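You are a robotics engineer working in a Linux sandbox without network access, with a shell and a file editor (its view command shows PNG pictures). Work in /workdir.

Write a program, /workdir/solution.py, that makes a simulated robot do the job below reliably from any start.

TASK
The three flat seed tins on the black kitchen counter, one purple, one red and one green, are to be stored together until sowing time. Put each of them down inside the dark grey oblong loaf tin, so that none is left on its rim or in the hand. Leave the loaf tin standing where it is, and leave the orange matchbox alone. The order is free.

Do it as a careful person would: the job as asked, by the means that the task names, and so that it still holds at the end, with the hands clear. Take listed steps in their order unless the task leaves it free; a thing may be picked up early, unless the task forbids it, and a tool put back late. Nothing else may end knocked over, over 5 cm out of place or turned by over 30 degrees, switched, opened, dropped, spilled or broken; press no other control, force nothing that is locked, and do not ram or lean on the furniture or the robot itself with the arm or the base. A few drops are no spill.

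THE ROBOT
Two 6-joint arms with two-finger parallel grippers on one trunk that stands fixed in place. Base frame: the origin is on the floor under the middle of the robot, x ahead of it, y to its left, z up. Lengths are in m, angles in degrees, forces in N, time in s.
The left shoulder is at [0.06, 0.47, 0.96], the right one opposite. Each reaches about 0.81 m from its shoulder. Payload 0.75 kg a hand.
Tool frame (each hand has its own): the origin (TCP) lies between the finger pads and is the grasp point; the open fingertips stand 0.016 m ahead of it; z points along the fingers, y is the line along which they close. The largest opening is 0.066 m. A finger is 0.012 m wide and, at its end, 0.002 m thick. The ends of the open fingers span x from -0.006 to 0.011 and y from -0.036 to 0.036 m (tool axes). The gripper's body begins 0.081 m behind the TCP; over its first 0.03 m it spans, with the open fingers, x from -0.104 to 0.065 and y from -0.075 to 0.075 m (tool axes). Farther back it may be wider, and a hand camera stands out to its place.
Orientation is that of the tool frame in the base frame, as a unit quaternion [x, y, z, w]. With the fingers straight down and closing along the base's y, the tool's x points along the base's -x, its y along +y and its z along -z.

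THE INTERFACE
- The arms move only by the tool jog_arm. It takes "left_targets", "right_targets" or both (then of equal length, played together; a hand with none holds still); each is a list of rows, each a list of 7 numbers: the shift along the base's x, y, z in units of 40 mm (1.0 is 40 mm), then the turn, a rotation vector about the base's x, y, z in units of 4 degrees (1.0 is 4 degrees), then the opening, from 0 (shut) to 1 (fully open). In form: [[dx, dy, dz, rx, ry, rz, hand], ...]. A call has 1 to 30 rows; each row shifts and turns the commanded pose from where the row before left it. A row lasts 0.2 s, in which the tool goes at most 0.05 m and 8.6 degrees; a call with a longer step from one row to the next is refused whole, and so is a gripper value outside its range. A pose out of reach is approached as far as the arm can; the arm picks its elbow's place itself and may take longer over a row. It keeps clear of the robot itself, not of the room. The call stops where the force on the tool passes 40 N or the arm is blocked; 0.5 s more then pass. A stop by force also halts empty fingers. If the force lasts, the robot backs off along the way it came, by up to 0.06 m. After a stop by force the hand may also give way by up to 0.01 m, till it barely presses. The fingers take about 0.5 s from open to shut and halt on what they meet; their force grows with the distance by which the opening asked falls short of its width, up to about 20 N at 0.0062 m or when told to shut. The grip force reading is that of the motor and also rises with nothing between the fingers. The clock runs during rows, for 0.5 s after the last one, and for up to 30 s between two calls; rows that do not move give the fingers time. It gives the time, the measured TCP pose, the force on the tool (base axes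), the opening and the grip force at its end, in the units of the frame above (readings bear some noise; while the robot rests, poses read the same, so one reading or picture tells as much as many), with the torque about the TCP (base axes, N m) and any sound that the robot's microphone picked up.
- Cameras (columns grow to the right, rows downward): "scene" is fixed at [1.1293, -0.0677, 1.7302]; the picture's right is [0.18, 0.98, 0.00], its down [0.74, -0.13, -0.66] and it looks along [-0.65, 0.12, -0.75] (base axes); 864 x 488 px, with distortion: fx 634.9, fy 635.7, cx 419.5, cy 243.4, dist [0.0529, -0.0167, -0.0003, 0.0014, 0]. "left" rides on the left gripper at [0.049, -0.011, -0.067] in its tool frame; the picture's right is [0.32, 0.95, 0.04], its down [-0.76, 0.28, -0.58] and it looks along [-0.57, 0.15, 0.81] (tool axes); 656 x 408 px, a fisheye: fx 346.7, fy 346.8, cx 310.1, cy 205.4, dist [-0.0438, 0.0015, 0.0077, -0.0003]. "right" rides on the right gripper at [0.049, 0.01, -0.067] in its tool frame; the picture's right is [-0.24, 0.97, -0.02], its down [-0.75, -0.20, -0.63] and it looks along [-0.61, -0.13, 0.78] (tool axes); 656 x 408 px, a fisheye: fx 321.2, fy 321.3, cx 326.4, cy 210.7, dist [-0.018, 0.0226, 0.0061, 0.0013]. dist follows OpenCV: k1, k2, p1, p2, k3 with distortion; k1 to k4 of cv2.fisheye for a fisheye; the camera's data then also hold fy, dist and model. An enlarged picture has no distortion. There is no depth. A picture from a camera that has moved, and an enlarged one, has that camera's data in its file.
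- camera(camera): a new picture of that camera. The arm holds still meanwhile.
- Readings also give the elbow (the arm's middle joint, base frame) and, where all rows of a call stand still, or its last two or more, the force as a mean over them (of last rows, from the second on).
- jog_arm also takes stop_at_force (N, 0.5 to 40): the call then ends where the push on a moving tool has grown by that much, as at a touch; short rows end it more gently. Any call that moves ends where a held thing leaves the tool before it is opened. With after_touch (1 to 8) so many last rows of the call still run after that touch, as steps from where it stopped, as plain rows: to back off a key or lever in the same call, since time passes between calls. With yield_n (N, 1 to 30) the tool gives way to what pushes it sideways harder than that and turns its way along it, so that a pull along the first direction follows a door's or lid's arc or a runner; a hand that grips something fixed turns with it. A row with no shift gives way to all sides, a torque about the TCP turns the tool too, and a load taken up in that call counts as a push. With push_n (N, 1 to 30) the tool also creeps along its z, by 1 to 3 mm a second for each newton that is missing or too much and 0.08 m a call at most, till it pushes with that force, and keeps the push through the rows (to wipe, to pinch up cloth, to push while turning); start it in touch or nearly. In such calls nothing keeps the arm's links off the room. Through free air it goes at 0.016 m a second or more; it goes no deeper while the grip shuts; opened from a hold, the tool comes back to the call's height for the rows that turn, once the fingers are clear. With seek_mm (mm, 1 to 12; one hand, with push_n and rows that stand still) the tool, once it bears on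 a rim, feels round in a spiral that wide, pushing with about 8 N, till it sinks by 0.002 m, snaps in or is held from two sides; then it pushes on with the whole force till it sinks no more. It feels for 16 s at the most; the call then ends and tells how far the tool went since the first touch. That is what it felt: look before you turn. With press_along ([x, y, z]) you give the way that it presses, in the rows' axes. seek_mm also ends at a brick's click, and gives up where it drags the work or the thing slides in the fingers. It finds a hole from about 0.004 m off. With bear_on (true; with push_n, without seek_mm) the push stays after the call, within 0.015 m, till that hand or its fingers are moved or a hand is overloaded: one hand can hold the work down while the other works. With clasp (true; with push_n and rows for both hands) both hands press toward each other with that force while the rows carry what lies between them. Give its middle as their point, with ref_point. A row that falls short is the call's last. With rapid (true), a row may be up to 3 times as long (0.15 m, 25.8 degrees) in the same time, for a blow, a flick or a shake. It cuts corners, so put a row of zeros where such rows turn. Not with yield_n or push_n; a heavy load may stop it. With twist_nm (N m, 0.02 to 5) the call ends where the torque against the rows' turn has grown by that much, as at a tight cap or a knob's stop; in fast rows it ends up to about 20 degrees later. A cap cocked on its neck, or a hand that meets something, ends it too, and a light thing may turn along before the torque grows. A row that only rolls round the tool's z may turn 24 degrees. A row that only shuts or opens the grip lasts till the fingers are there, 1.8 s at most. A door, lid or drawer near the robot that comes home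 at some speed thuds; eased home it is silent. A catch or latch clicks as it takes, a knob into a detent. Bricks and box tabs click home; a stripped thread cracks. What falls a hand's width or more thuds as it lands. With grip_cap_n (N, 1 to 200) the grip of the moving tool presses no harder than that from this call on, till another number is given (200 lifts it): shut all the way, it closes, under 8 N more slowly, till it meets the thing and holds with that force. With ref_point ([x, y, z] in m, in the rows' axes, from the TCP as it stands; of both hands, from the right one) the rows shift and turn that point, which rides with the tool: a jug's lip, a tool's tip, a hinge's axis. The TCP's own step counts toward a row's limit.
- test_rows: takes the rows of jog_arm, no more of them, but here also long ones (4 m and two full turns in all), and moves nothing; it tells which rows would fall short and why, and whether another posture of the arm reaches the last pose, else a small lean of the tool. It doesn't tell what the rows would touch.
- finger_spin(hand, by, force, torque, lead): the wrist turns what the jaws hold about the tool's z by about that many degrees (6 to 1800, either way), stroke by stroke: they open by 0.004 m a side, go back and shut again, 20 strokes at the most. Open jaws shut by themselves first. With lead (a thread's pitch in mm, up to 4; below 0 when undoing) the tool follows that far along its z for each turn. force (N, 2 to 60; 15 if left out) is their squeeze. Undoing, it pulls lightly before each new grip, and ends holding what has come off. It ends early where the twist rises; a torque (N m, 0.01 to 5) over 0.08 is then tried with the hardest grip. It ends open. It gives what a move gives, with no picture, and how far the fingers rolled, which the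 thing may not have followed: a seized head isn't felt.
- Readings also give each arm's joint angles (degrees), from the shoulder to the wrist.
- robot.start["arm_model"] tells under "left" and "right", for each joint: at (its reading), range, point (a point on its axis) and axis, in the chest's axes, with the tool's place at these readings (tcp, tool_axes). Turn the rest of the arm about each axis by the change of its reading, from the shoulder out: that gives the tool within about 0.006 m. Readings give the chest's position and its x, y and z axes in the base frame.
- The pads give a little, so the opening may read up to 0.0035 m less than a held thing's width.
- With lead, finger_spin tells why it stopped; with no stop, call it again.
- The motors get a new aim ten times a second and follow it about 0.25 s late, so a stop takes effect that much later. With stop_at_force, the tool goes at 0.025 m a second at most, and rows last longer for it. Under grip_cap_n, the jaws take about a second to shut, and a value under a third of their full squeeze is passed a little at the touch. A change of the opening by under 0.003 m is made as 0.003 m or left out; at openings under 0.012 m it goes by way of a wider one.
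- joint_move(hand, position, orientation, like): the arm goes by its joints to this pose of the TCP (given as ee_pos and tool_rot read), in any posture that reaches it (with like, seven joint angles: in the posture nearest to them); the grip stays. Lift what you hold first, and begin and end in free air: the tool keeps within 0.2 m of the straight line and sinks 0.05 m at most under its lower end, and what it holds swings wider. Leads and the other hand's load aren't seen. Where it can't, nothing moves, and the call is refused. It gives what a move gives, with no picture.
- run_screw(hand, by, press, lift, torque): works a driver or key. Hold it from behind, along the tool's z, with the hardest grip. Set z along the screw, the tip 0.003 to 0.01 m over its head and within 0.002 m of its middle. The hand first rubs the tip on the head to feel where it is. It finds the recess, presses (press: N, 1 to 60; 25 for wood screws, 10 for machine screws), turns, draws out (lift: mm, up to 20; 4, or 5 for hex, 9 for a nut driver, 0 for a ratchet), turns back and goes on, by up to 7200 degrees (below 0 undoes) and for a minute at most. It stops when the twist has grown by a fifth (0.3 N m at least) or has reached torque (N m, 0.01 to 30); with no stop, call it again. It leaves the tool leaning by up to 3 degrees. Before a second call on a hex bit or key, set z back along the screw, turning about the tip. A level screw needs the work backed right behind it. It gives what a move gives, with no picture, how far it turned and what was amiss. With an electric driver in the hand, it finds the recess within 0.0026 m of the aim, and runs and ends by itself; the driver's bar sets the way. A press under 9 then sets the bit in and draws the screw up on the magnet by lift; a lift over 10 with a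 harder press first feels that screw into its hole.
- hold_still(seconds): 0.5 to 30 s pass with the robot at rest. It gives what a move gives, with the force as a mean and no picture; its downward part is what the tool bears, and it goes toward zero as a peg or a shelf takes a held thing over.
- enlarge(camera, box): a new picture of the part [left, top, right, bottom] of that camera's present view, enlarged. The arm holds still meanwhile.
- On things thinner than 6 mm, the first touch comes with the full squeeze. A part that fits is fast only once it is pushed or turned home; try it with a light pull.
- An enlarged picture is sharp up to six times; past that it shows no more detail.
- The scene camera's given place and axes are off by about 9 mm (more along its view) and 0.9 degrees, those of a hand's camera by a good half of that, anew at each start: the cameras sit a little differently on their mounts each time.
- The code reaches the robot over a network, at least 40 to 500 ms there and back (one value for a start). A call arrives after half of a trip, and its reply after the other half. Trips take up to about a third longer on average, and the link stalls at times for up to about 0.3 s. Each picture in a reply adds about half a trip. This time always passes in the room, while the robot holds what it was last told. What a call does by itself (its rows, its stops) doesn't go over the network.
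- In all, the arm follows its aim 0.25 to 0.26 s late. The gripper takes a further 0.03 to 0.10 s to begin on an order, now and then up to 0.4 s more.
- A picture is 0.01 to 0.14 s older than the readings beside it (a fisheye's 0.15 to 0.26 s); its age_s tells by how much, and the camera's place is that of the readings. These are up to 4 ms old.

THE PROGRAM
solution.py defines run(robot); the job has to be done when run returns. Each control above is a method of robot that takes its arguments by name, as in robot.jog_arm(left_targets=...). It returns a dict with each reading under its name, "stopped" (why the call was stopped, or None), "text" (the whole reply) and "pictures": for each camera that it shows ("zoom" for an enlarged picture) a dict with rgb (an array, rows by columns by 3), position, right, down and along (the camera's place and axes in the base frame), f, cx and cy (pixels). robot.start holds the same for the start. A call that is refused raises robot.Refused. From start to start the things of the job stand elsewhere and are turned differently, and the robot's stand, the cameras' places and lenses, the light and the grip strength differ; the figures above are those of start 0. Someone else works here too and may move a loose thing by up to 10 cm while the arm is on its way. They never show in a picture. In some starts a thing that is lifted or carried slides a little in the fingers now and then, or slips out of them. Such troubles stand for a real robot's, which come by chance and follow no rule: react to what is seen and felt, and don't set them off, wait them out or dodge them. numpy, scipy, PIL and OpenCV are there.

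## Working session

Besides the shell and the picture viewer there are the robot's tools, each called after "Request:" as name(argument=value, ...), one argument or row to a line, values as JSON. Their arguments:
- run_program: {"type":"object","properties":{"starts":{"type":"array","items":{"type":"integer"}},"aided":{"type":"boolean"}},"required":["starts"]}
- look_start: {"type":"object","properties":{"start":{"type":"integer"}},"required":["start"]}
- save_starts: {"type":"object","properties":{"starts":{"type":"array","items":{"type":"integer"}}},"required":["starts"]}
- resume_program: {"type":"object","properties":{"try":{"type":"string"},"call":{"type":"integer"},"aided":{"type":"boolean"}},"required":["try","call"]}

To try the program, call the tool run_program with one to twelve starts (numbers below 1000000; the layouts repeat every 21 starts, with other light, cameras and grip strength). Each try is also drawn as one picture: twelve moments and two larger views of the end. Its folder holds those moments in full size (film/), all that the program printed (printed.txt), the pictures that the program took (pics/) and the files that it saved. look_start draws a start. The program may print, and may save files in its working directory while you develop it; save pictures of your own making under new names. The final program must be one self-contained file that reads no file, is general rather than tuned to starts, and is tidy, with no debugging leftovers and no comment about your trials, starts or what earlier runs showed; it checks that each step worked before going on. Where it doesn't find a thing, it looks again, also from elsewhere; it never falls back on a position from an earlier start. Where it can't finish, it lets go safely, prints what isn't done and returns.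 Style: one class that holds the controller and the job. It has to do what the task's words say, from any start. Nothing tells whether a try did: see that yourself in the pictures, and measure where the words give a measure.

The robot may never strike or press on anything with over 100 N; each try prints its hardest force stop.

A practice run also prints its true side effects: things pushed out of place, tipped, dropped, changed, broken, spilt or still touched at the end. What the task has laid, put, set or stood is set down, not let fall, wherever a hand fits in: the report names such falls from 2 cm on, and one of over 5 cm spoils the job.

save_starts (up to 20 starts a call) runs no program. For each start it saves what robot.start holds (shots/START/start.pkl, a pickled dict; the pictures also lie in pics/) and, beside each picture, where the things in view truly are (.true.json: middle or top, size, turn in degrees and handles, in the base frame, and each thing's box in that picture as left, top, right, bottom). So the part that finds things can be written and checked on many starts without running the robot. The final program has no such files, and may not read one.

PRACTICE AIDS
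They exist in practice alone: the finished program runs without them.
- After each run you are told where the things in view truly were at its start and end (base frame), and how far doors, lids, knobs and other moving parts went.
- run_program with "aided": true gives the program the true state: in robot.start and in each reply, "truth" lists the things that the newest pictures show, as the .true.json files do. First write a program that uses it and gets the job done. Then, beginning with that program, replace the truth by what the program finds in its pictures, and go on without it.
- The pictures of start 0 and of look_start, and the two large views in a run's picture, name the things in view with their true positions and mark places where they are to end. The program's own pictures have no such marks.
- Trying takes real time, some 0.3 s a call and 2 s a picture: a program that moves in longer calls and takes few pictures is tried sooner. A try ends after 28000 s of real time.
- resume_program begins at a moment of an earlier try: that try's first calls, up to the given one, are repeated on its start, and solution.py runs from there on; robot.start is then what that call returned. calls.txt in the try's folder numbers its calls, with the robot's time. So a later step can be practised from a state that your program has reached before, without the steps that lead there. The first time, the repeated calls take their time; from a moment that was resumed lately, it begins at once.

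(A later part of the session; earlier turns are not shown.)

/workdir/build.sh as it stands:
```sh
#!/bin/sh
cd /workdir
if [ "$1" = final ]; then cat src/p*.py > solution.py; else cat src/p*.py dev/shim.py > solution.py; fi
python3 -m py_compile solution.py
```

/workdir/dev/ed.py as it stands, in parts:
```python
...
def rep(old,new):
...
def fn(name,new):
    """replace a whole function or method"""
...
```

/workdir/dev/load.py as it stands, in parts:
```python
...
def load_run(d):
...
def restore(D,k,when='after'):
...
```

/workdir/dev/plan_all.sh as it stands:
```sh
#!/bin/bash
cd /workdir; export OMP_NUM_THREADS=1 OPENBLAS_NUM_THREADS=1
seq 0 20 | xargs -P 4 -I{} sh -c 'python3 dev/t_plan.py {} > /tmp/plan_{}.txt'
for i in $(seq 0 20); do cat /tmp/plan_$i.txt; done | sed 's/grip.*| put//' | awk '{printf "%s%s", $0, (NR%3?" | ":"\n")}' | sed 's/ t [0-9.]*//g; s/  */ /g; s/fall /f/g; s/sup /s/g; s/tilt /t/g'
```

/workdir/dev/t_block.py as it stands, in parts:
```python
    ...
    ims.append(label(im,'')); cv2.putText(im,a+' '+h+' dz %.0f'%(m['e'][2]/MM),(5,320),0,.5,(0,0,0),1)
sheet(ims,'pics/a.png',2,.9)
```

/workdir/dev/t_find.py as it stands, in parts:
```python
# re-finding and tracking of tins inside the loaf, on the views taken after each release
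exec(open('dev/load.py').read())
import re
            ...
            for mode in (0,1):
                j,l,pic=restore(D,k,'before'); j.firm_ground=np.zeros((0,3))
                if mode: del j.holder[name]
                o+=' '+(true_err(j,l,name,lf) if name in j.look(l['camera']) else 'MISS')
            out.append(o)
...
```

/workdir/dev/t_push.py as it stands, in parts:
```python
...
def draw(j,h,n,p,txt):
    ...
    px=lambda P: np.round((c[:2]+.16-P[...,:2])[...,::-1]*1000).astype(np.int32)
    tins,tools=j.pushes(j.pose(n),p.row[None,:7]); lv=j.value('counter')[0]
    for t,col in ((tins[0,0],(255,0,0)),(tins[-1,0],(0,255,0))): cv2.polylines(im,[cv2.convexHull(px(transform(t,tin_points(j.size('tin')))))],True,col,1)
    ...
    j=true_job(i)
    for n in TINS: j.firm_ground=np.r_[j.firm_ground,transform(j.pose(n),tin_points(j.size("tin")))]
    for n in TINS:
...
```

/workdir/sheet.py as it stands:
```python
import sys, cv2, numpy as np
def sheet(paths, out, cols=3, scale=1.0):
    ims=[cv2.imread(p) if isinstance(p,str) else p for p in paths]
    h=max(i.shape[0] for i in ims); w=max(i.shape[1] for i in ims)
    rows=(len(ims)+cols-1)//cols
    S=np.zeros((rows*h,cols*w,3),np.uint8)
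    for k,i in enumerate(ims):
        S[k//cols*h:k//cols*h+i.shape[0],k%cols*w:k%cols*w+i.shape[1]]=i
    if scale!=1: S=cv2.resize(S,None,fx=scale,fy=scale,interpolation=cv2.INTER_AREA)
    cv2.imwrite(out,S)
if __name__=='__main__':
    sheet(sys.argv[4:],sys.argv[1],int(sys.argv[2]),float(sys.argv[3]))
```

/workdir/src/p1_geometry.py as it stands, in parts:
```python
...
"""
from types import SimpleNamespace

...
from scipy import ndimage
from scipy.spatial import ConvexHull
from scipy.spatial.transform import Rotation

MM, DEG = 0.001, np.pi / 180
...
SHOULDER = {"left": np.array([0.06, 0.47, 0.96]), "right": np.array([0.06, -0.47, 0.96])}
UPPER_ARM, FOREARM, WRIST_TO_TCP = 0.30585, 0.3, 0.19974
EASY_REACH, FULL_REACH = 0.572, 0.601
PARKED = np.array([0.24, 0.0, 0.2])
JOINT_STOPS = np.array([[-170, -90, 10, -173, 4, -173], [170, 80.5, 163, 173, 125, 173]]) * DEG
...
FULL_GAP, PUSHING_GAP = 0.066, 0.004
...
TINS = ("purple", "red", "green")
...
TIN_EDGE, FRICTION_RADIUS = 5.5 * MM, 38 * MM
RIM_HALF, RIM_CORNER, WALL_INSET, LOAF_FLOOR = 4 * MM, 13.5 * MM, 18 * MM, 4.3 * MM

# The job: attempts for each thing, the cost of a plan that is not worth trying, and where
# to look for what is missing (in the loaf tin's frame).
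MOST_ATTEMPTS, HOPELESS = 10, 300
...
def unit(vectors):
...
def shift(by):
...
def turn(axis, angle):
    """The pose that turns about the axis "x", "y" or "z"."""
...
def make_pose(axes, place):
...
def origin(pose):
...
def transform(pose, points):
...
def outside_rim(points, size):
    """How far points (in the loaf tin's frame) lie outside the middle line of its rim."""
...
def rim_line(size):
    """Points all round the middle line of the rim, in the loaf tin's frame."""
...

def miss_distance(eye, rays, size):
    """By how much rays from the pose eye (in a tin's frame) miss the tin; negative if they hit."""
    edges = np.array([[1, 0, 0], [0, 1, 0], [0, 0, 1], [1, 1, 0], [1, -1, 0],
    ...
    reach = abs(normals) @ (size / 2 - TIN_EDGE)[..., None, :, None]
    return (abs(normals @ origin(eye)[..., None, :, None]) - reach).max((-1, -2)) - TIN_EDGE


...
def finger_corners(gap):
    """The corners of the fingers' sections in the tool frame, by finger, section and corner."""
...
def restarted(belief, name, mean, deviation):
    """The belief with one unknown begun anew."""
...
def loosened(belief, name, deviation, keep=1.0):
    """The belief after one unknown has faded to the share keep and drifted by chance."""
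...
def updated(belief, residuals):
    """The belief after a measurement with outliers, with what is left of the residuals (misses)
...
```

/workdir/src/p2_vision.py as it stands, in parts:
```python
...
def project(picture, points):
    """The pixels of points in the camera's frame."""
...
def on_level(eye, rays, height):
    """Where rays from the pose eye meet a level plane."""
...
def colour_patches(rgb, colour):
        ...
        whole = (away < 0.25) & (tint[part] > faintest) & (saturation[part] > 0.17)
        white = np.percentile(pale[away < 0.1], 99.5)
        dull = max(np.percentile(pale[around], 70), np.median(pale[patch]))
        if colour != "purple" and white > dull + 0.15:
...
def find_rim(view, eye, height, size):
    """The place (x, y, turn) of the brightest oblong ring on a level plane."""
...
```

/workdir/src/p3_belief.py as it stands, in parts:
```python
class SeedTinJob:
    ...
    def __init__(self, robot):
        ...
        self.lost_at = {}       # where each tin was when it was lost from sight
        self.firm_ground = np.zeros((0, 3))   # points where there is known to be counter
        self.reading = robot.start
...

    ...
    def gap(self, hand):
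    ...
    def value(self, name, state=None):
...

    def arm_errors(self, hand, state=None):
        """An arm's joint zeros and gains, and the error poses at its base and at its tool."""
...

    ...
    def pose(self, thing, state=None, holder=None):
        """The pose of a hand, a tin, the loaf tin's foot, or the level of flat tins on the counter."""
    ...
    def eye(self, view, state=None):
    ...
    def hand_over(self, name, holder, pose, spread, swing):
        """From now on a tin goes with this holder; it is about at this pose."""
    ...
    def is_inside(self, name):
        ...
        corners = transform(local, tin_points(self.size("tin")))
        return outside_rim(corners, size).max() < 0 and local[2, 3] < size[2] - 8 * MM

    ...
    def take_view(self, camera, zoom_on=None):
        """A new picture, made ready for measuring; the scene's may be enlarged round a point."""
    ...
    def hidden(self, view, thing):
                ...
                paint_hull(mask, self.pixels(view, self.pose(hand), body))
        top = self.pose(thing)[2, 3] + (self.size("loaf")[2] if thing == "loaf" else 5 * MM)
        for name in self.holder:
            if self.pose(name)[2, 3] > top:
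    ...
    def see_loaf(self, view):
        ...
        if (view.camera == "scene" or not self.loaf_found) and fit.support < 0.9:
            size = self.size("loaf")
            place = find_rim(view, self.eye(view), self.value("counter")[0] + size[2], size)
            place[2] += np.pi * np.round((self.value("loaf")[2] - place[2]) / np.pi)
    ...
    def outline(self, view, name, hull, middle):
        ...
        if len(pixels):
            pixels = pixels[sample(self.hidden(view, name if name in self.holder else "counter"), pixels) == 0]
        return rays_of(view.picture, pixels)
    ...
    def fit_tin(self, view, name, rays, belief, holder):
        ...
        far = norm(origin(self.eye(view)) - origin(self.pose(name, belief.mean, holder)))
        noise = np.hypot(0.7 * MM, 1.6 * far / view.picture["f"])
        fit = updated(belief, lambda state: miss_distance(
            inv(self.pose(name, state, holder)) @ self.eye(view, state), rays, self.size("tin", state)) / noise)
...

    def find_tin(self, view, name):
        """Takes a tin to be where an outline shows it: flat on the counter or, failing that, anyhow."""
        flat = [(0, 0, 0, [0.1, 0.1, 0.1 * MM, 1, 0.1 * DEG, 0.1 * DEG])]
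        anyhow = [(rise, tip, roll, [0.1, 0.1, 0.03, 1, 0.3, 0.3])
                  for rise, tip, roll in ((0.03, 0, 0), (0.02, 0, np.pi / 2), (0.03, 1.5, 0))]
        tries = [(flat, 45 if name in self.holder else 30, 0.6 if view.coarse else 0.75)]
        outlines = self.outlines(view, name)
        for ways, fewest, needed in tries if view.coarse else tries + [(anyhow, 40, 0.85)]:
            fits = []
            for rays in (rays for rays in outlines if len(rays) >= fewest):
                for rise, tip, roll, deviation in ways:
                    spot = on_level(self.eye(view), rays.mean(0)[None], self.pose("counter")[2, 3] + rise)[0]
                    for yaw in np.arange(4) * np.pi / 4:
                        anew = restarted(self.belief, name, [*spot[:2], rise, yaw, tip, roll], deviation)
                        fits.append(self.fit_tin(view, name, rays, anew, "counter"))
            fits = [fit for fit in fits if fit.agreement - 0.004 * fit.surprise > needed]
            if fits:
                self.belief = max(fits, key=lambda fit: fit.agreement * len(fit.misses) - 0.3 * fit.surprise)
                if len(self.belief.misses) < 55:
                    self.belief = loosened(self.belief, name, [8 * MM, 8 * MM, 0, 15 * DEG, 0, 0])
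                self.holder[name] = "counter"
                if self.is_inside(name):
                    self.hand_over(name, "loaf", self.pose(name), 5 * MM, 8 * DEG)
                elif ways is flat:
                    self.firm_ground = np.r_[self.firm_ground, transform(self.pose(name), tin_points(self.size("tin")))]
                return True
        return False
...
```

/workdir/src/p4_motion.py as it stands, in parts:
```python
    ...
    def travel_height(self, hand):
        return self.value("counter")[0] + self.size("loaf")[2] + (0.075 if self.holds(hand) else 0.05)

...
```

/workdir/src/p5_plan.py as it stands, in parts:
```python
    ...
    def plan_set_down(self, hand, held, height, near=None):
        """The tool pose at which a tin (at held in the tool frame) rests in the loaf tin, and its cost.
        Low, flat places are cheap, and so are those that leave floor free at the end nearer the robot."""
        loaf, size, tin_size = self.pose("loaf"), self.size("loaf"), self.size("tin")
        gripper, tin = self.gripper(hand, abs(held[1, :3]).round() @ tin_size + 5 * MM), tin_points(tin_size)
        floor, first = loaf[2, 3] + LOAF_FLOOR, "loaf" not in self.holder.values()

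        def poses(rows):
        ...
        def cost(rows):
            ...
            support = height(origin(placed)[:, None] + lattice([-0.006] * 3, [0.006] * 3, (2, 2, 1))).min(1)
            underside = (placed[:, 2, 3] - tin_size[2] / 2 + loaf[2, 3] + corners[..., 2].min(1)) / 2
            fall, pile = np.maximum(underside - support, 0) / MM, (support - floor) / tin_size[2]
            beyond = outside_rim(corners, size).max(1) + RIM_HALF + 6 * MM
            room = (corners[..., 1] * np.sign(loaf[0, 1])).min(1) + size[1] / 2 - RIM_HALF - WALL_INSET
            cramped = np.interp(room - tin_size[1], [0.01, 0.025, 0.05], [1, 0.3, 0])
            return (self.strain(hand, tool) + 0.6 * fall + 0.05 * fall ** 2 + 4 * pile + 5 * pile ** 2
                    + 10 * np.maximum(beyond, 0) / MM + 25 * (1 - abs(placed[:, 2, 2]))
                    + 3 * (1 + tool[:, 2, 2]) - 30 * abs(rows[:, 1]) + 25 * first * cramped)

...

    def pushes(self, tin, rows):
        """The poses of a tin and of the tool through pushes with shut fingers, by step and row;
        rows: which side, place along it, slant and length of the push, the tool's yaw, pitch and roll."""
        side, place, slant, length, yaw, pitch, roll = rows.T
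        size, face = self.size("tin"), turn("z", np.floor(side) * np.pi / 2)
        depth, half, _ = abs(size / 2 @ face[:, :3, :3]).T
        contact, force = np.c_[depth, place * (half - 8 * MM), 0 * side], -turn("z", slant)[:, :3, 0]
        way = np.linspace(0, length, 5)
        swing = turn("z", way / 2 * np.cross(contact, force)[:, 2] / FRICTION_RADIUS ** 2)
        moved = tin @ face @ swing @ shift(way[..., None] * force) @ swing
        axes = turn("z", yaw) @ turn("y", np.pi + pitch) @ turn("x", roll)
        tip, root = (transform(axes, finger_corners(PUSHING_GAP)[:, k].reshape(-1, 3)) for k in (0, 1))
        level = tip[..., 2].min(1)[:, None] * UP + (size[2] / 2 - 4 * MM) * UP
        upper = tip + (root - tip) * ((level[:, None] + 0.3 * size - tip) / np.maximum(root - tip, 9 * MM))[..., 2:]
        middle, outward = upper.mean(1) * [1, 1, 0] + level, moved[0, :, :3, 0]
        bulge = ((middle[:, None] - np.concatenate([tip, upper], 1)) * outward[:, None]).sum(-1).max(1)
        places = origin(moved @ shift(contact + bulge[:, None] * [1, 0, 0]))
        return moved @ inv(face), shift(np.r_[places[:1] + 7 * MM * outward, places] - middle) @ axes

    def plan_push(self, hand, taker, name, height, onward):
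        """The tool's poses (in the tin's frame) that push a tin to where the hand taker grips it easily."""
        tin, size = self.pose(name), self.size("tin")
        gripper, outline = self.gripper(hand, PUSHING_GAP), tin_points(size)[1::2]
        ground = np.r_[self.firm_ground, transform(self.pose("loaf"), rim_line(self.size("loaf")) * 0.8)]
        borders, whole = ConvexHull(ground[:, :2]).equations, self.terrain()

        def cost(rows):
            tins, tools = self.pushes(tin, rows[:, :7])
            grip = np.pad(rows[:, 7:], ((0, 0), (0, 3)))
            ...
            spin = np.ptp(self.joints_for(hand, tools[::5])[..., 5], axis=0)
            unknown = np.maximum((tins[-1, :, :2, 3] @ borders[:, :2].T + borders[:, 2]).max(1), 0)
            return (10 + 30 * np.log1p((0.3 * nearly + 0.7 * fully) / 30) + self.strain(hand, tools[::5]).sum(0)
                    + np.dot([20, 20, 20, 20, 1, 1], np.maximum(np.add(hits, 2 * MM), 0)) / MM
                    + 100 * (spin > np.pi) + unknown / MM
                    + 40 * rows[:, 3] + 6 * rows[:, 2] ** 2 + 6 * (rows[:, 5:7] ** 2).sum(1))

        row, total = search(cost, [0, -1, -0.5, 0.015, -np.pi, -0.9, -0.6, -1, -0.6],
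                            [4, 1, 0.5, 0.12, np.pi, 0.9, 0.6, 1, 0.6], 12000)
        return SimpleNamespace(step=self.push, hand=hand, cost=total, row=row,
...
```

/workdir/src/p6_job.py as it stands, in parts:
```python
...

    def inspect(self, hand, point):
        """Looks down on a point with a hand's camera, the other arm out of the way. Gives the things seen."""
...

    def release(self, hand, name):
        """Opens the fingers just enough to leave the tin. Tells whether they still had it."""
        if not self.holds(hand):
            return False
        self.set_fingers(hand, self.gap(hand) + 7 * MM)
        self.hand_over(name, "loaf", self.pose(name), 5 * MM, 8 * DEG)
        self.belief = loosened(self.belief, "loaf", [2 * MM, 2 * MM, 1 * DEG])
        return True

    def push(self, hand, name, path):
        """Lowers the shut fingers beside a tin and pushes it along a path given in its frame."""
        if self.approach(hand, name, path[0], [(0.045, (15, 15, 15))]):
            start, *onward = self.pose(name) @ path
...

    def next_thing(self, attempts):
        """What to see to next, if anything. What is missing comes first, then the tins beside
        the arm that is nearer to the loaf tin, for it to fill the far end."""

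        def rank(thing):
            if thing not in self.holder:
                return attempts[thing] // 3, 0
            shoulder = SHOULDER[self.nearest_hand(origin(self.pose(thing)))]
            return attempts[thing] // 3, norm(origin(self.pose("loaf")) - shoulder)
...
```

```bash
cd /workdir && cat > /tmp/e.py <<'E'
exec(open('/workdir/dev/ed.py').read())
rep('''    """By how much rays from the pose eye (in a tin's frame) miss the tin; negative if they hit."""''','''    """By what angle rays from the pose eye (in a tin's frame) miss the tin; negative if they hit."""''')
rep('''    return (abs(normals @ origin(eye)[..., None, :, None]) - reach).max((-1, -2)) - TIN_EDGE''','''    miss = (abs(normals @ origin(eye)[..., None, :, None]) - reach).max((-1, -2)) - TIN_EDGE
    return miss / norm(origin(eye), axis=-1, keepdims=True)''')
rep("def miss_distance","def miss_angles")
rep("noise = np.hypot(0.7 * MM, 1.6 * far / view.picture[\"f\"])\n        fit = updated(belief, lambda state: miss_distance(","noise = np.hypot(0.7 * MM / far, 1.6 / view.picture[\"f\"])\n        fit = updated(belief, lambda state: miss_angles(")
rep('''        top = self.pose(thing)[2, 3] + (self.size("loaf")[2] if thing == "loaf" else 5 * MM)
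''','''        top = self.pose(thing)[2, 3] + 5 * MM if thing in self.holder else self.rim_level()
''')
rep('''self.hidden(view, name if name in self.holder else "counter")''','self.hidden(view, name)')
rep('''    def arm_errors(self''','''    def rim_level(self):
        return self.value("counter")[0] + self.size("loaf")[2]

    def arm_errors(self''')
rep('''self.value("counter")[0] + self.size("loaf")[2] + (0.075''','self.rim_level() + (0.075')
rep('''            size = self.size("loaf")
            place = find_rim(view, self.eye(view), self.value("counter")[0] + size[2], size)''','''            place = find_rim(view, self.eye(view), self.rim_level(), self.size("loaf"))''')
fn('find_tin','''
    def find_tin(self, view, name):
        """Takes a tin to be where an outline shows it: flat on the counter or, failing that, anyhow."""
        outlines, level = self.outlines(view, name), self.pose("counter")[2, 3]
        for lies in (FLAT,) if view.coarse else (FLAT, ANYHOW):
            fewest, needed = (45, 0.75) if name in self.holder or not view.coarse else (30, 0.6)
            fits = []
            for rays, (rise, *tilt), yaw in product(outlines, lies["ways"], np.arange(4) * np.pi / 4):
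                if len(rays) >= fewest:
                    spot = on_level(self.eye(view), rays.mean(0)[None], level + rise)[0]
                    anew = restarted(self.belief, name, [*spot[:2], rise, yaw, *tilt], lies["deviation"])
                    fits.append(self.fit_tin(view, name, rays, anew, "counter"))
            fits = [fit for fit in fits if fit.agreement - 0.004 * fit.surprise > needed
                    and -0.01 < self.value(name, fit.mean)[2] < 0.1]
            if fits:
                self.belief = max(fits, key=lambda fit: fit.agreement * len(fit.misses) - 0.3 * fit.surprise)
                if len(self.belief.misses) < 55:
                    self.belief = loosened(self.belief, name, [8 * MM, 8 * MM, 0, 15 * DEG, 0, 0])
                self.holder[name] = "counter"
                if outside_rim(origin(inv(self.pose("loaf")) @ self.pose(name)), self.size("loaf")) < -0.02:
                    self.hand_over(name, "loaf", self.pose(name), 5 * MM, 8 * DEG)
                elif lies is FLAT:
                    self.firm_ground.append(self.pose(name))
                return True
        return False
''')
rep("from types import","from itertools import product\nfrom types import")
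rep('''
# The job: attempts''','''
# How a tin may lie: its rise above the counter and its turns about x and y, and how sure its pose then is.
FLAT = {"ways": [(0, 0, 0)], "deviation": [0.1, 0.1, 0.1 * MM, 1, 0.1 * DEG, 0.1 * DEG]}
ANYHOW = {"ways": [(0.02, 0.2, 0.15), (0.02, -0.2, -0.15), (0.02, 0, 1.5), (0.03, 1.5, 0)],
          "deviation": [0.1, 0.1, 0.025, 1, 0.3, 0.3]}

# The job: attempts''')
rep("self.firm_ground = np.zeros((0, 3))   # points where there is known to be counter","self.firm_ground = []   # poses at which tins have lain on the counter")
rep("outside_rim(corners, size).max() < 0 and","outside_rim(corners, size).max() < RIM_HALF and")
fn('release','''
    def release(self, hand, name):
        """Opens the fingers just enough for the tin to lie down. Tells whether they still had it."""
        if not self.holds(hand):
            return False
        self.set_fingers(hand, self.gap(hand) + 7 * MM)
        tin = self.pose(name)
        place = np.r_[tin[:2, 3], self.terrain()(origin(tin)) + self.size("tin")[2] / 2]
        self.hand_over(name, "loaf", shift(place) @ turn("z", np.arctan2(tin[1, 0], tin[0, 0])), 7 * MM, 10 * DEG)
        self.belief = loosened(self.belief, "loaf", [2 * MM, 2 * MM, 1 * DEG])
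        return True
''')
fn('pushes','''
    def pushes(self, tin, rows):
        """The poses of a tin and of the tool through straight pushes (by step and row), and the risk of
        slipping off; rows: which side, place along it, the push's slant and length, the tool's three turns."""
        side, place, slant, length, yaw, pitch, roll = rows.T
        size, face = self.size("tin"), turn("z", np.floor(side) * np.pi / 2)
        depth, half, _ = abs(size / 2 @ face[:, :3, :3]).T
        axes = inv(make_pose(tin[:3, :3], 0) @ face) @ turn("z", yaw) @ turn("y", np.pi + pitch) @ turn("x", roll)
        tip, root = (transform(axes, finger_corners(PUSHING_GAP)[:, k, [0, 3]].reshape(-1, 3)) for k in (0, 1))
        rise = 4 * MM - size[2] / 2 - tip[..., 2].min(1)
        shares = (0.25 * size[2] - rise[:, None] - tip[..., 2]) / np.maximum((root - tip)[..., 2], 9 * MM)
        edges = tip + (root - tip) * np.maximum(shares, 0)[..., None]
        start = np.c_[depth - edges[..., 0].min(1), place * half - edges[..., 1].mean(1), rise]
        way, moved, risk = -turn("z", slant)[:, :3, 0], [shift(0 * start)], 0
        places = start + np.linspace(0, length, 13)[..., None] * way
        for at in places[1:]:
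            back = moved[-1][:, :3, :3]
            local, heading = (edges + (at - origin(moved[-1]))[:, None]) @ back, (way[:, None] @ back)[:, 0]
            finger = local[np.arange(len(rows)), local[..., 0].argmin(1)] * [1, 1, 0]
            shove = heading * (np.maximum(depth - finger[:, 0], 0) / np.maximum(-heading[:, 0], 0.3))[:, None]
            arm = finger - shove
            swing = np.cross(arm, shove)[:, 2] / (FRICTION_RADIUS ** 2 + (arm ** 2).sum(1))
            step = shift(finger) @ turn("z", swing) @ shift(-arm)
            moved.append(moved[-1] @ step)
            risk += np.maximum(abs(unit(origin(step))[:, 1]) - 0.4, 0) + np.maximum(abs(arm[:, 1]) / half - 0.7, 0)
        tools = tin @ face @ shift(np.r_[[start - 8 * MM * way], places[::3]]) @ axes
        return tin @ face @ np.array(moved[::3]) @ inv(face), tools, risk
''')
rep('''        ground = np.r_[self.firm_ground, transform(self.pose("loaf"), rim_line(self.size("loaf")) * 0.8)]
        borders, whole = ConvexHull(ground[:, :2]).equations, self.terrain()
''','''        whole, to_loaf = self.terrain(), inv(self.pose("loaf"))
        ground = np.concatenate([*transform(to_loaf @ [tin, *self.firm_ground], outline), rim_line(self.size("loaf"))])
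''')
rep("            tins, tools = self.pushes(tin, rows[:, :7])","            tins, tools, risk = self.pushes(tin, rows[:, :7])")
rep('''            unknown = np.maximum((tins[-1, :, :2, 3] @ borders[:, :2].T + borders[:, 2]).max(1), 0)
''','''            end = origin(to_loaf @ tins[-1])
            unknown = norm(end - np.clip(end, ground.min(0), ground.max(0)), axis=1)
''')
rep("+ 40 * rows[:, 3] + 6 * rows[:, 2] ** 2 + 6","+ 8 * risk + 40 * rows[:, 3] + 6")
rep("[0, -1, -0.5, 0.015, -np.pi","[0, -1.1, -0.8, 0.015, -np.pi"); rep("[4, 1, 0.5, 0.12,","[4, 1.1, 0.8, 0.14,")
rep("from scipy.spatial import ConvexHull\n","")
rep('''            underside = (placed[:, 2, 3] - tin_size[2] / 2 + loaf[2, 3] + corners[..., 2].min(1)) / 2
            fall, pile = np.maximum(underside - support, 0) / MM, (support - floor) / tin_size[2]
''','''            fall, pile = (placed[:, 2, 3] - tin_size[2] / 2 - support) / MM, (support - floor) / tin_size[2]
''')
rep("0.6 * fall + 0.05 * fall ** 2 + 4 * pile","0.5 * fall + 0.2 * np.maximum(fall - 11, 0) ** 2 + 4 * pile")
rep("25 * first * cramped","18 * first * cramped")
E
python3 /tmp/e.py; time python3 dev/t_find.py 'runs/014*' 'runs/016*' 2>&1 | tail -15
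```

```text
014_start1 p12: 3/0-0 5/0-0 | r25: 2/0-0 4/0-0 | g38: 2/0-0 2/1-0
014_start12 p12: 1/0-0 4/0-0 | r29: 1/0-0 4/0-0 | g42: 1/2-0 1/4-0
014_start4 g12: 1/14-0 4/0-0 | p25: 0/2-0 0/0-0 | r48: 31/46-37 MISS
014_start5 p15: 2/0-0 3/0-0 | r36: 2/0-0 7/28-0 | g49: 2/0-0 2/0-0
016_start0 p12: 2/25-0 4/0-0 | r35: 1/3-0 4/0-0 | g49: 3/7-0 3/6-0
016_start11 g12: 0/4-0 3/0-0 | p25: 3/0-0 3/0-0 | r38: 1/6-0 MISS
016_start13 g12: 0/1-0 4/0-0 | p25: 2/41-0 1/1-0 | r38: 22/39-0 4/0-0
016_start17 g12: 0/2-0 3/0-0 | p25: 0/1-0 3/0-0 | r41: 0/1-0 4/7-0
016_start18 g13: 23/38-0 4/0-0 | p26: 3/18-12 1/9-12 | r39: 29/24-20 44/41-17OUT
016_start4 g12: 28/43-0 10/0-0 | p26: 1/6-0 4/0-0 | r42: MISS MISS
016_start5 p15: 2/9-0 3/0-0 | r31: 1/0-0 3/0-0 | g44: 1/0-0 1/2-0
016_start6 p12: 4/0-0 4/0-0 | r28: 0/3-0 4/0-0 | g41: 0/1-0 0/1-0
016_start8 p12: 0/0-0 3/0-0 | r25: 2/0-0 3/0-0 | g38: 0/0-0 0/0-0
016_start9 p12: 35/40-0 6/0-0 | r25: 12/44-0 2/2-0 | g38: 22/67-30 3/20-30
real	0m41.742s
user	1m18.601s
sys	0m0.379s
```

```bash
cd /workdir && python3 - <<'E'
s=open('dev/t_find.py').read()
s=s.replace("j.firm_ground=np.zeros((0,3))","j.firm_ground=[]").replace("                if mode: del j.holder[name]\n","""                tin=j.pose(name); del j.holder[name]
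                if not mode: j.hand_over(name,'loaf',shift(np.r_[tin[:2, 3], j.terrain()(origin(tin)) + j.size("tin")[2] / 2]) @ turn("z", np.arctan2(tin[1, 0], tin[0, 0])), 7 * MM, 10 * DEG)
""")
open('dev/t_find.py','w').write(s)
exec(open('dev/load.py').read())
ims=[]
for d,k in (('runs/016_start4',42),('runs/016_start11',38),('runs/014_start4',48),('runs/016_start18',39)):
    D=load_run(d); j,l,pic=restore(D,k,'before'); j.firm_ground=[]; c=project(pic,transform(inv(j.eye(j.take_view(l['camera']))),origin(j.pose('red'))[None]))[0]; del j.holder['red']
    v=j.take_view(l['camera']); im=cv2.resize(pic['rgb'][...,::-1],None,fx=2,fy=2)
    for h in v.colours['red'][1]: cv2.polylines(im,[(h*2).astype(np.int32)],True,(255,255,0),1)
    for r in j.outlines(v,'red'):
        for u in project(pic,r): cv2.circle(im,tuple(map(int,u*2)),2,(0,255,255),-1)
    ims.append(cv2.getRectSubPix(im,(440,440),tuple(map(float,c*2))))
sheet(ims,'pics/a.png',4,.8)
E
```

```text
(no output)
```

View /workdir/pics/a.png

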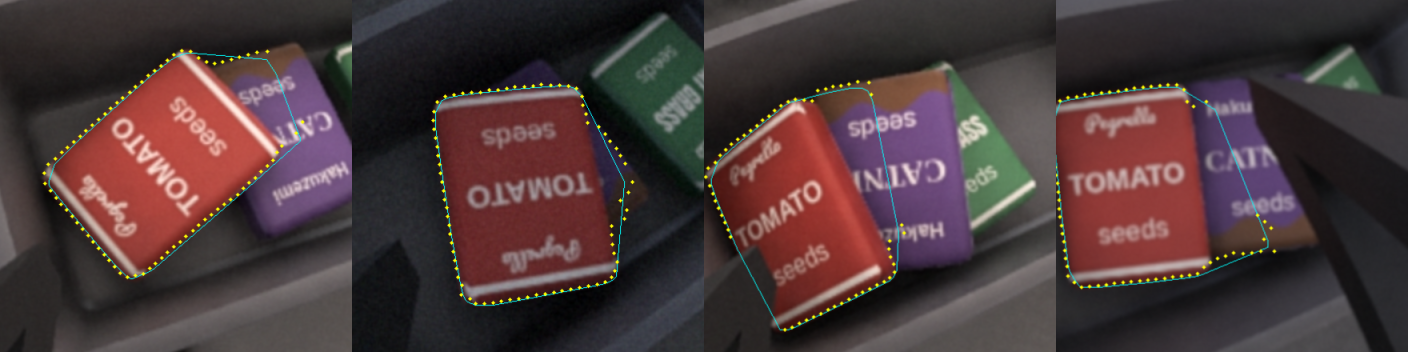

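```bash
cd /workdir && python3 - <<'E'
exec(open('/workdir/dev/ed.py').read())
rep('''        white = np.percentile(pale[away < 0.1], 99.5)
''','''        if colour == "red":
            warmth = (hue[part] + 180) % 360
            whole &= warmth < np.percentile(warmth[patch], 70) + 8
        white = np.percentile(pale[away < 0.1], 99.5)
''')
E
export OMP_NUM_THREADS=1 OPENBLAS_NUM_THREADS=1; (python3 dev/t_first.py 0 100 > /tmp/first.txt 2>&1 &) ; python3 dev/t_find.py 'runs/014*' 'runs/016*' 2>&1 | tail -15; sleep 100; cat dev/t_first.py; tail -15 /tmp/first.txt
```

```text
014_start1 p12: 3/0-0 5/0-0 | r25: 2/0-0 4/0-0 | g38: 2/0-0 2/1-0
014_start12 p12: 1/0-0 4/0-0 | r29: 1/0-0 4/0-0 | g42: 1/2-0 1/4-0
014_start4 g12: 1/1-0 4/0-0 | p25: 0/1-0 0/0-0 | r48: 16/6-27 MISS
014_start5 p15: 1/0-0 3/0-0 | r36: 2/0-0 2/0-0 | g49: 2/0-0 2/0-0
016_start0 p12: 3/1-0 4/0-0 | r35: 1/1-0 4/0-0 | g49: 3/8-0 3/6-0
016_start11 g12: 0/0-0 3/0-0 | p25: 1/3-0 3/0-0 | r38: 0/0-0 0/1-0
016_start13 g12: 0/1-0 4/0-0 | p25: 1/0-0 1/1-0 | r38: 1/1-0 4/0-0
016_start17 g12: 0/1-0 3/0-0 | p25: 0/0-0 3/0-0 | r41: 0/0-0 4/5-0
016_start18 g13: 7/8-0 4/0-0 | p26: 1/9-12 1/9-12 | r39: 25/4-20 2/17-17
016_start4 g12: 9/6-0 10/0-0 | p26: 1/1-0 4/0-0 | r42: 1/15-15 1/16-15
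016_start5 p15: 1/0-0 3/0-0 | r31: 1/1-0 3/0-0 | g44: 1/1-0 1/2-0
016_start6 p12: 0/0-0 4/0-0 | r28: 1/0-0 4/0-0 | g41: 0/0-0 0/1-0
016_start8 p12: 0/0-0 3/0-0 | r25: 2/0-0 3/0-0 | g38: 0/0-0 0/0-0
016_start9 p12: 7/0-0 6/0-0 | r25: 0/1-0 2/2-0 | g38: 5/16-30 3/20-30
exec(open('dev/load.py').read())
for i in range(int(sys.argv[1]),int(sys.argv[2])):
    s=start(i); j=SeedTinJob(SimpleNamespace(start=s,camera=lambda camera:s)); T,lf=things(i%21); t=time.time()
    seen=j.look('scene'); e=origin(j.pose('loaf'))[:2]-lf['centre'][:2]
    E=[(norm(origin(j.pose(n))[:2]-t_['centre'][:2]-e)/MM,abs((j.value(n)[3]/DEG-t_['yaw']+90)%180-90)) for n,t_ in zip(TINS,T) if n in seen]
    bad=len(seen)<4 or np.max(np.array(E)*[1,3])>13
    if bad: print(i,set(TINS+('loaf',))-seen,np.array(E).ravel(),'mb',j.matchbox is not None,round(time.time()-t,1))
```

```bash
cd /workdir && sleep 20; cat /tmp/first.txt; sed -i 's/j.firm_ground=np.r_\[j.firm_ground,transform(j.pose(n),tin_points(j.size("tin")))\]/j.firm_ground.append(j.pose(n))/; s/tins,tools=j.pushes/tins,tools,_=j.pushes/' dev/t_push.py; python3 dev/t_push.py 0 4 5 6 8 12 17 && dev/plan_all.sh
```

```text
0 green left grip 30 push 25 [  3.5  -0.4  22.   47.5 -52.9 -22.5  -4.8   1.   34.3] 2.6
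4 red right grip 1290 push 38 [  3.6   0.  -34.1  67.4 155.9  16.9  25.3  -0.  -34.4] 2.7
5 red right grip 246 push 27 [  2.4  -0.1 -11.3  90.8  42.3 -34.    2.1  -0.9 -12.3] 2.3
6 red right grip 17 push 24 [   1.6   -0.8   22.8   35.  -116.6   10.9   -9.2   -1.    29.3] 2.2
6 green left grip 17 push 22 [ 3.1  0.6 19.8 40.7 25.2 -5.5 13.8  0.5 23.3] 2.1
8 green right grip 41 push 78 [   1.8   -0.5   14.    15.  -102.2   29.2  -14.8   -0.1   34.4] 2.2
12 red right grip 359 push 23 [  3.5  -0.2 -23.3  54.4  99.6 -10.7  12.    0.2  16.9] 2.3
17 red right grip 73 push 24 [  1.2   0.5 -22.6  37.8 173.7   9.8  15.2  -1.   23.8] 2.3
0 p r [ 0 43 -14 29 27] 14 f13 s4 t27 | 0 r r [ -3 -20 -8 25 14] 6 f8 s4 t15 | 0 g l [ -5 -30 -134 52 -7] 173 f36 s21 t28
1 p r [ 0 54 -11 15 0] -1 f0 s4 t0 | 1 r r [ 1 -61 -180 0 0] -2 f0 s4 t0 | 1 g r [ 3 -71 154 12 0] 7 f0 s21 t0
2 g l [ -2 52 -176 17 -9] 3 f5 s4 t9 | 2 p r [ -1 -51 1 15 0] -1 f0 s4 t0 | 2 r r [ -7 -53 4 27 0] 8 f0 s22 t0
3 p r [ 4 62 -16 27 26] 9 f12 s4 t26 | 3 r r [ -2 -49 -6 18 2] 1 f1 s4 t2 | 3 g l [ 1 -33 -162 40 -12] 20 f13 s23 t17
4 g l [ -1 7 -164 29 -28] 30 f12 s4 t28 | 4 p r [ -3 -16 -13 36 14] 15 f6 s23 t16 | 4 r r [ 3 -40 159 -36 -10] 31 f1 s42 t13
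5 p r [ 7 49 -15 29 24] 9 f11 s4 t24 | 5 r r [ 8 -58 -9 20 1] 3 f4 s4 t5 | 5 g l [ 11 -57 -176 40 -1] 10 f1 s23 t1
6 p r [ 3 38 -18 32 25] 17 f13 s4 t25 | 6 r r [ 0 -39 165 -27 -8] 7 f10 s4 t13 | 6 g l [ 3 -34 -163 35 -9] 13 f6 s23 t10
7 p r [ 0 49 0 15 6] 2 f3 s4 t6 | 7 r r [ 1 -52 -180 0 0] -2 f0 s4 t0 | 7 g l [ 3 -36 10 -35 10] 16 f9 s21 t13
8 p r [ -5 51 -10 22 0] 0 f0 s4 t0 | 8 r r [ 6 -64 5 13 0] -2 f0 s4 t0 | 8 g r [-12 -64 1 33 0] 8 f0 s23 t0
9 p r [ 1 10 -22 39 20] 79 f25 s4 t23 | 9 r r [ 1 -10 -23 38 13] 18 f10 s22 t16 | 9 g l [ 0 -31 -142 44 -5] 35 f7 s40 t21
10 g l [ -4 53 -165 29 -24] 9 f10 s4 t24 | 10 p r [ -4 -51 -3 27 4] 2 f3 s4 t4 | 10 r r [ -8 -56 -1 38 2] 9 f1 s23 t2
11 g l [ 4 52 -172 29 -14] 5 f8 s4 t15 | 11 p r [ 5 -27 -26 40 14] 76 f28 s4 t19 | 11 r r [ 5 -28 -24 41 14] 17 f11 s22 t14
12 p r [-6 45 -4 28 7] 3 f3 s4 t7 | 12 r r [ 2 -62 2 7 0] -1 f0 s4 t0 | 12 g l [ 5 -60 -180 33 0] 9 f0 s22 t0
13 g l [ 4 55 -173 26 -14] 5 f7 s4 t14 | 13 p r [ -1 34 -26 40 28] 20 f10 s21 t31 | 13 r r [ 5 10 -25 41 14] 32 f2 s38 t14
14 g l [ 1 -49 4 20 -13] 6 f8 s4 t14 | 14 p r [ -3 45 178 16 4] 2 f2 s4 t4 | 14 r r [ 7 48 178 29 1] 9 f0 s23 t1
15 p l [ -2 -56 -168 -15 1] 0 f0 s4 t1 | 15 r l [ -7 55 180 -16 0] 0 f3 s4 t4 | 15 g l [ 1 68 -28 9 0] 7 f0 s23 t0
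16 p r [ 1 -53 180 11 5] 2 f3 s4 t5 | 16 r r [ 0 45 -179 0 0] -1 f1 s4 t0 | 16 g r [ 4 47 180 27 0] 9 f2 s22 t4
17 g l [ 1 59 -171 24 -12] 4 f5 s4 t12 | 17 p r [ 3 -38 -9 25 11] 8 f11 s4 t14 | 17 r r [ 9 -49 -2 28 9] 13 f5 s22 t13
18 g l [ 0 41 -155 38 -32] 20 f15 s4 t32 | 18 p r [ 0 19 -26 44 22] 18 f8 s21 t24 | 18 r r [ 7 -7 -27 45 11] 32 f2 s38 t12
19 p r [ -1 57 -10 15 2] 1 f1 s4 t2 | 19 r r [ 1 -54 -180 0 0] -2 f0 s4 t0 | 19 g l [ 6 -50 3 -36 2] 11 f2 s23 t3
20 p r [ 0 61 -180 0 -12] 3 f6 s4 t12 | 20 r r [ 0 -42 -180 13 0] -1 f0 s4 t0 | 20 g r [ -3 -44 -1 27 0] 8 f0 s23 t1
```

View /workdir/pics/a.png

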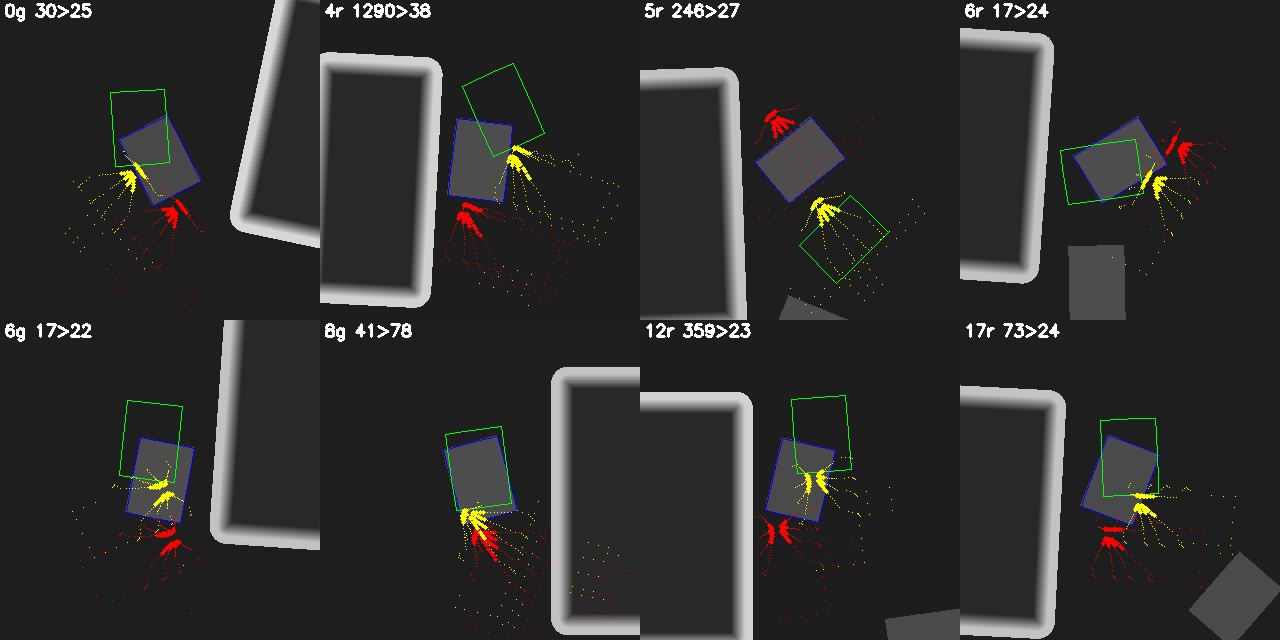

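```bash
cd /workdir && cat /tmp/first.txt; python3 - <<'E'
exec(open('/workdir/dev/ed.py').read())
rep('''        floor, first = loaf[2, 3] + LOAF_FLOOR, "loaf" not in self.holder.values()
''','''        floor, hauls = loaf[2, 3] + LOAF_FLOOR, np.array([self.haul(name) for name in self.holder])
        first_of_two = "loaf" not in self.holder.values() and np.sum(hauls < FLOOR_REACH) > 1
''')
rep("18 * first * cramped","14 * first_of_two * cramped")
rep("Low, flat places are cheap, and so are those that leave floor free at the end nearer the robot.","Low, flat places are cheap, and so are those that leave floor for a second tin at the near end.")
rep("EASY_REACH, FULL_REACH = 0.572, 0.601\n","EASY_REACH, FULL_REACH = 0.572, 0.601   # from the shoulder to the wrist\nFLOOR_REACH = 0.705                     # to a loaf tin whose floor the hand still gets down to\n")
rep('''    def inspect(self''','''    def haul(self, name):
        """How far the arm that is nearest to a tin has to reach for the loaf tin."""
        return norm(origin(self.pose("loaf")) - SHOULDER[self.nearest_hand(origin(self.pose(name)))])

    def inspect(self''')
fn('next_thing','''
    def next_thing(self, attempts):
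        """What to see to next, if anything. What is missing comes first, then the tins beside
        the arm that is nearer to the loaf tin, for it to fill the far end."""
        waiting = [name for name in TINS if not self.is_inside(name)] if self.loaf_found else ["loaf"]
        return min((thing for thing in waiting if attempts[thing] < MOST_ATTEMPTS), default=None,
                   key=lambda thing: (attempts[thing] // 3, thing in self.holder and self.haul(thing)))
''')
E
./build.sh; cat > dev/t_slides.py <<'E'
exec(open('dev/load.py').read())
import re
for d in sorted(sum((glob.glob(g) for g in sys.argv[1:]),[])):
    D=load_run(d); L=open(d+'/log.txt').read().split('\n'); name=None; k=0
    for i,l in enumerate(L):
        if l.startswith('STORE'): name=l.split()[1]
        if l.startswith(' look'): k=int(l.split()[1]); P=[]
        if l.startswith('  push'): P.append(l)
        if l=='slide':
            k2=[int(m.split()[1]) for m in L[i:] if m.startswith(' look') and 'scene' in m][0]
            a=restore(D,k)[0].pose(name); j=restore(D,min(k2+1,len(D['looks'])-1))[0]; b=j.pose(name) if name in j.holder else a*np.nan
            print(d[5:],name,min(P,key=lambda l:float(l.split('cost ')[1].split()[0])),'-> did',(origin(b)-origin(a))[:2]/MM,round((np.arctan2((inv(a)@b)[1,0],(inv(a)@b)[0,0])/DEG+90)%180-90,1))
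E
```

```text
2 {'purple'} [0.8 0.9 3.6 1.4] mb True 1.7
5 {'purple'} [7.6 0.1 4.3 0.7] mb True 2.3
17 set() [4.7 4.6 4.6 1.4 4.1 2.9] mb True 2.1
24 set() [5.2 1.9 3.9 0.3 1.8 6.7] mb True 2.2
41 {'green'} [2.7 1.7 1.1 0.3] mb True 1.5
65 {'purple'} [0.6 0.7 4.6 0.9] mb True 1.8
96 {'red'} [4.5 0.8 1.4 0. ] mb True 2.3
```

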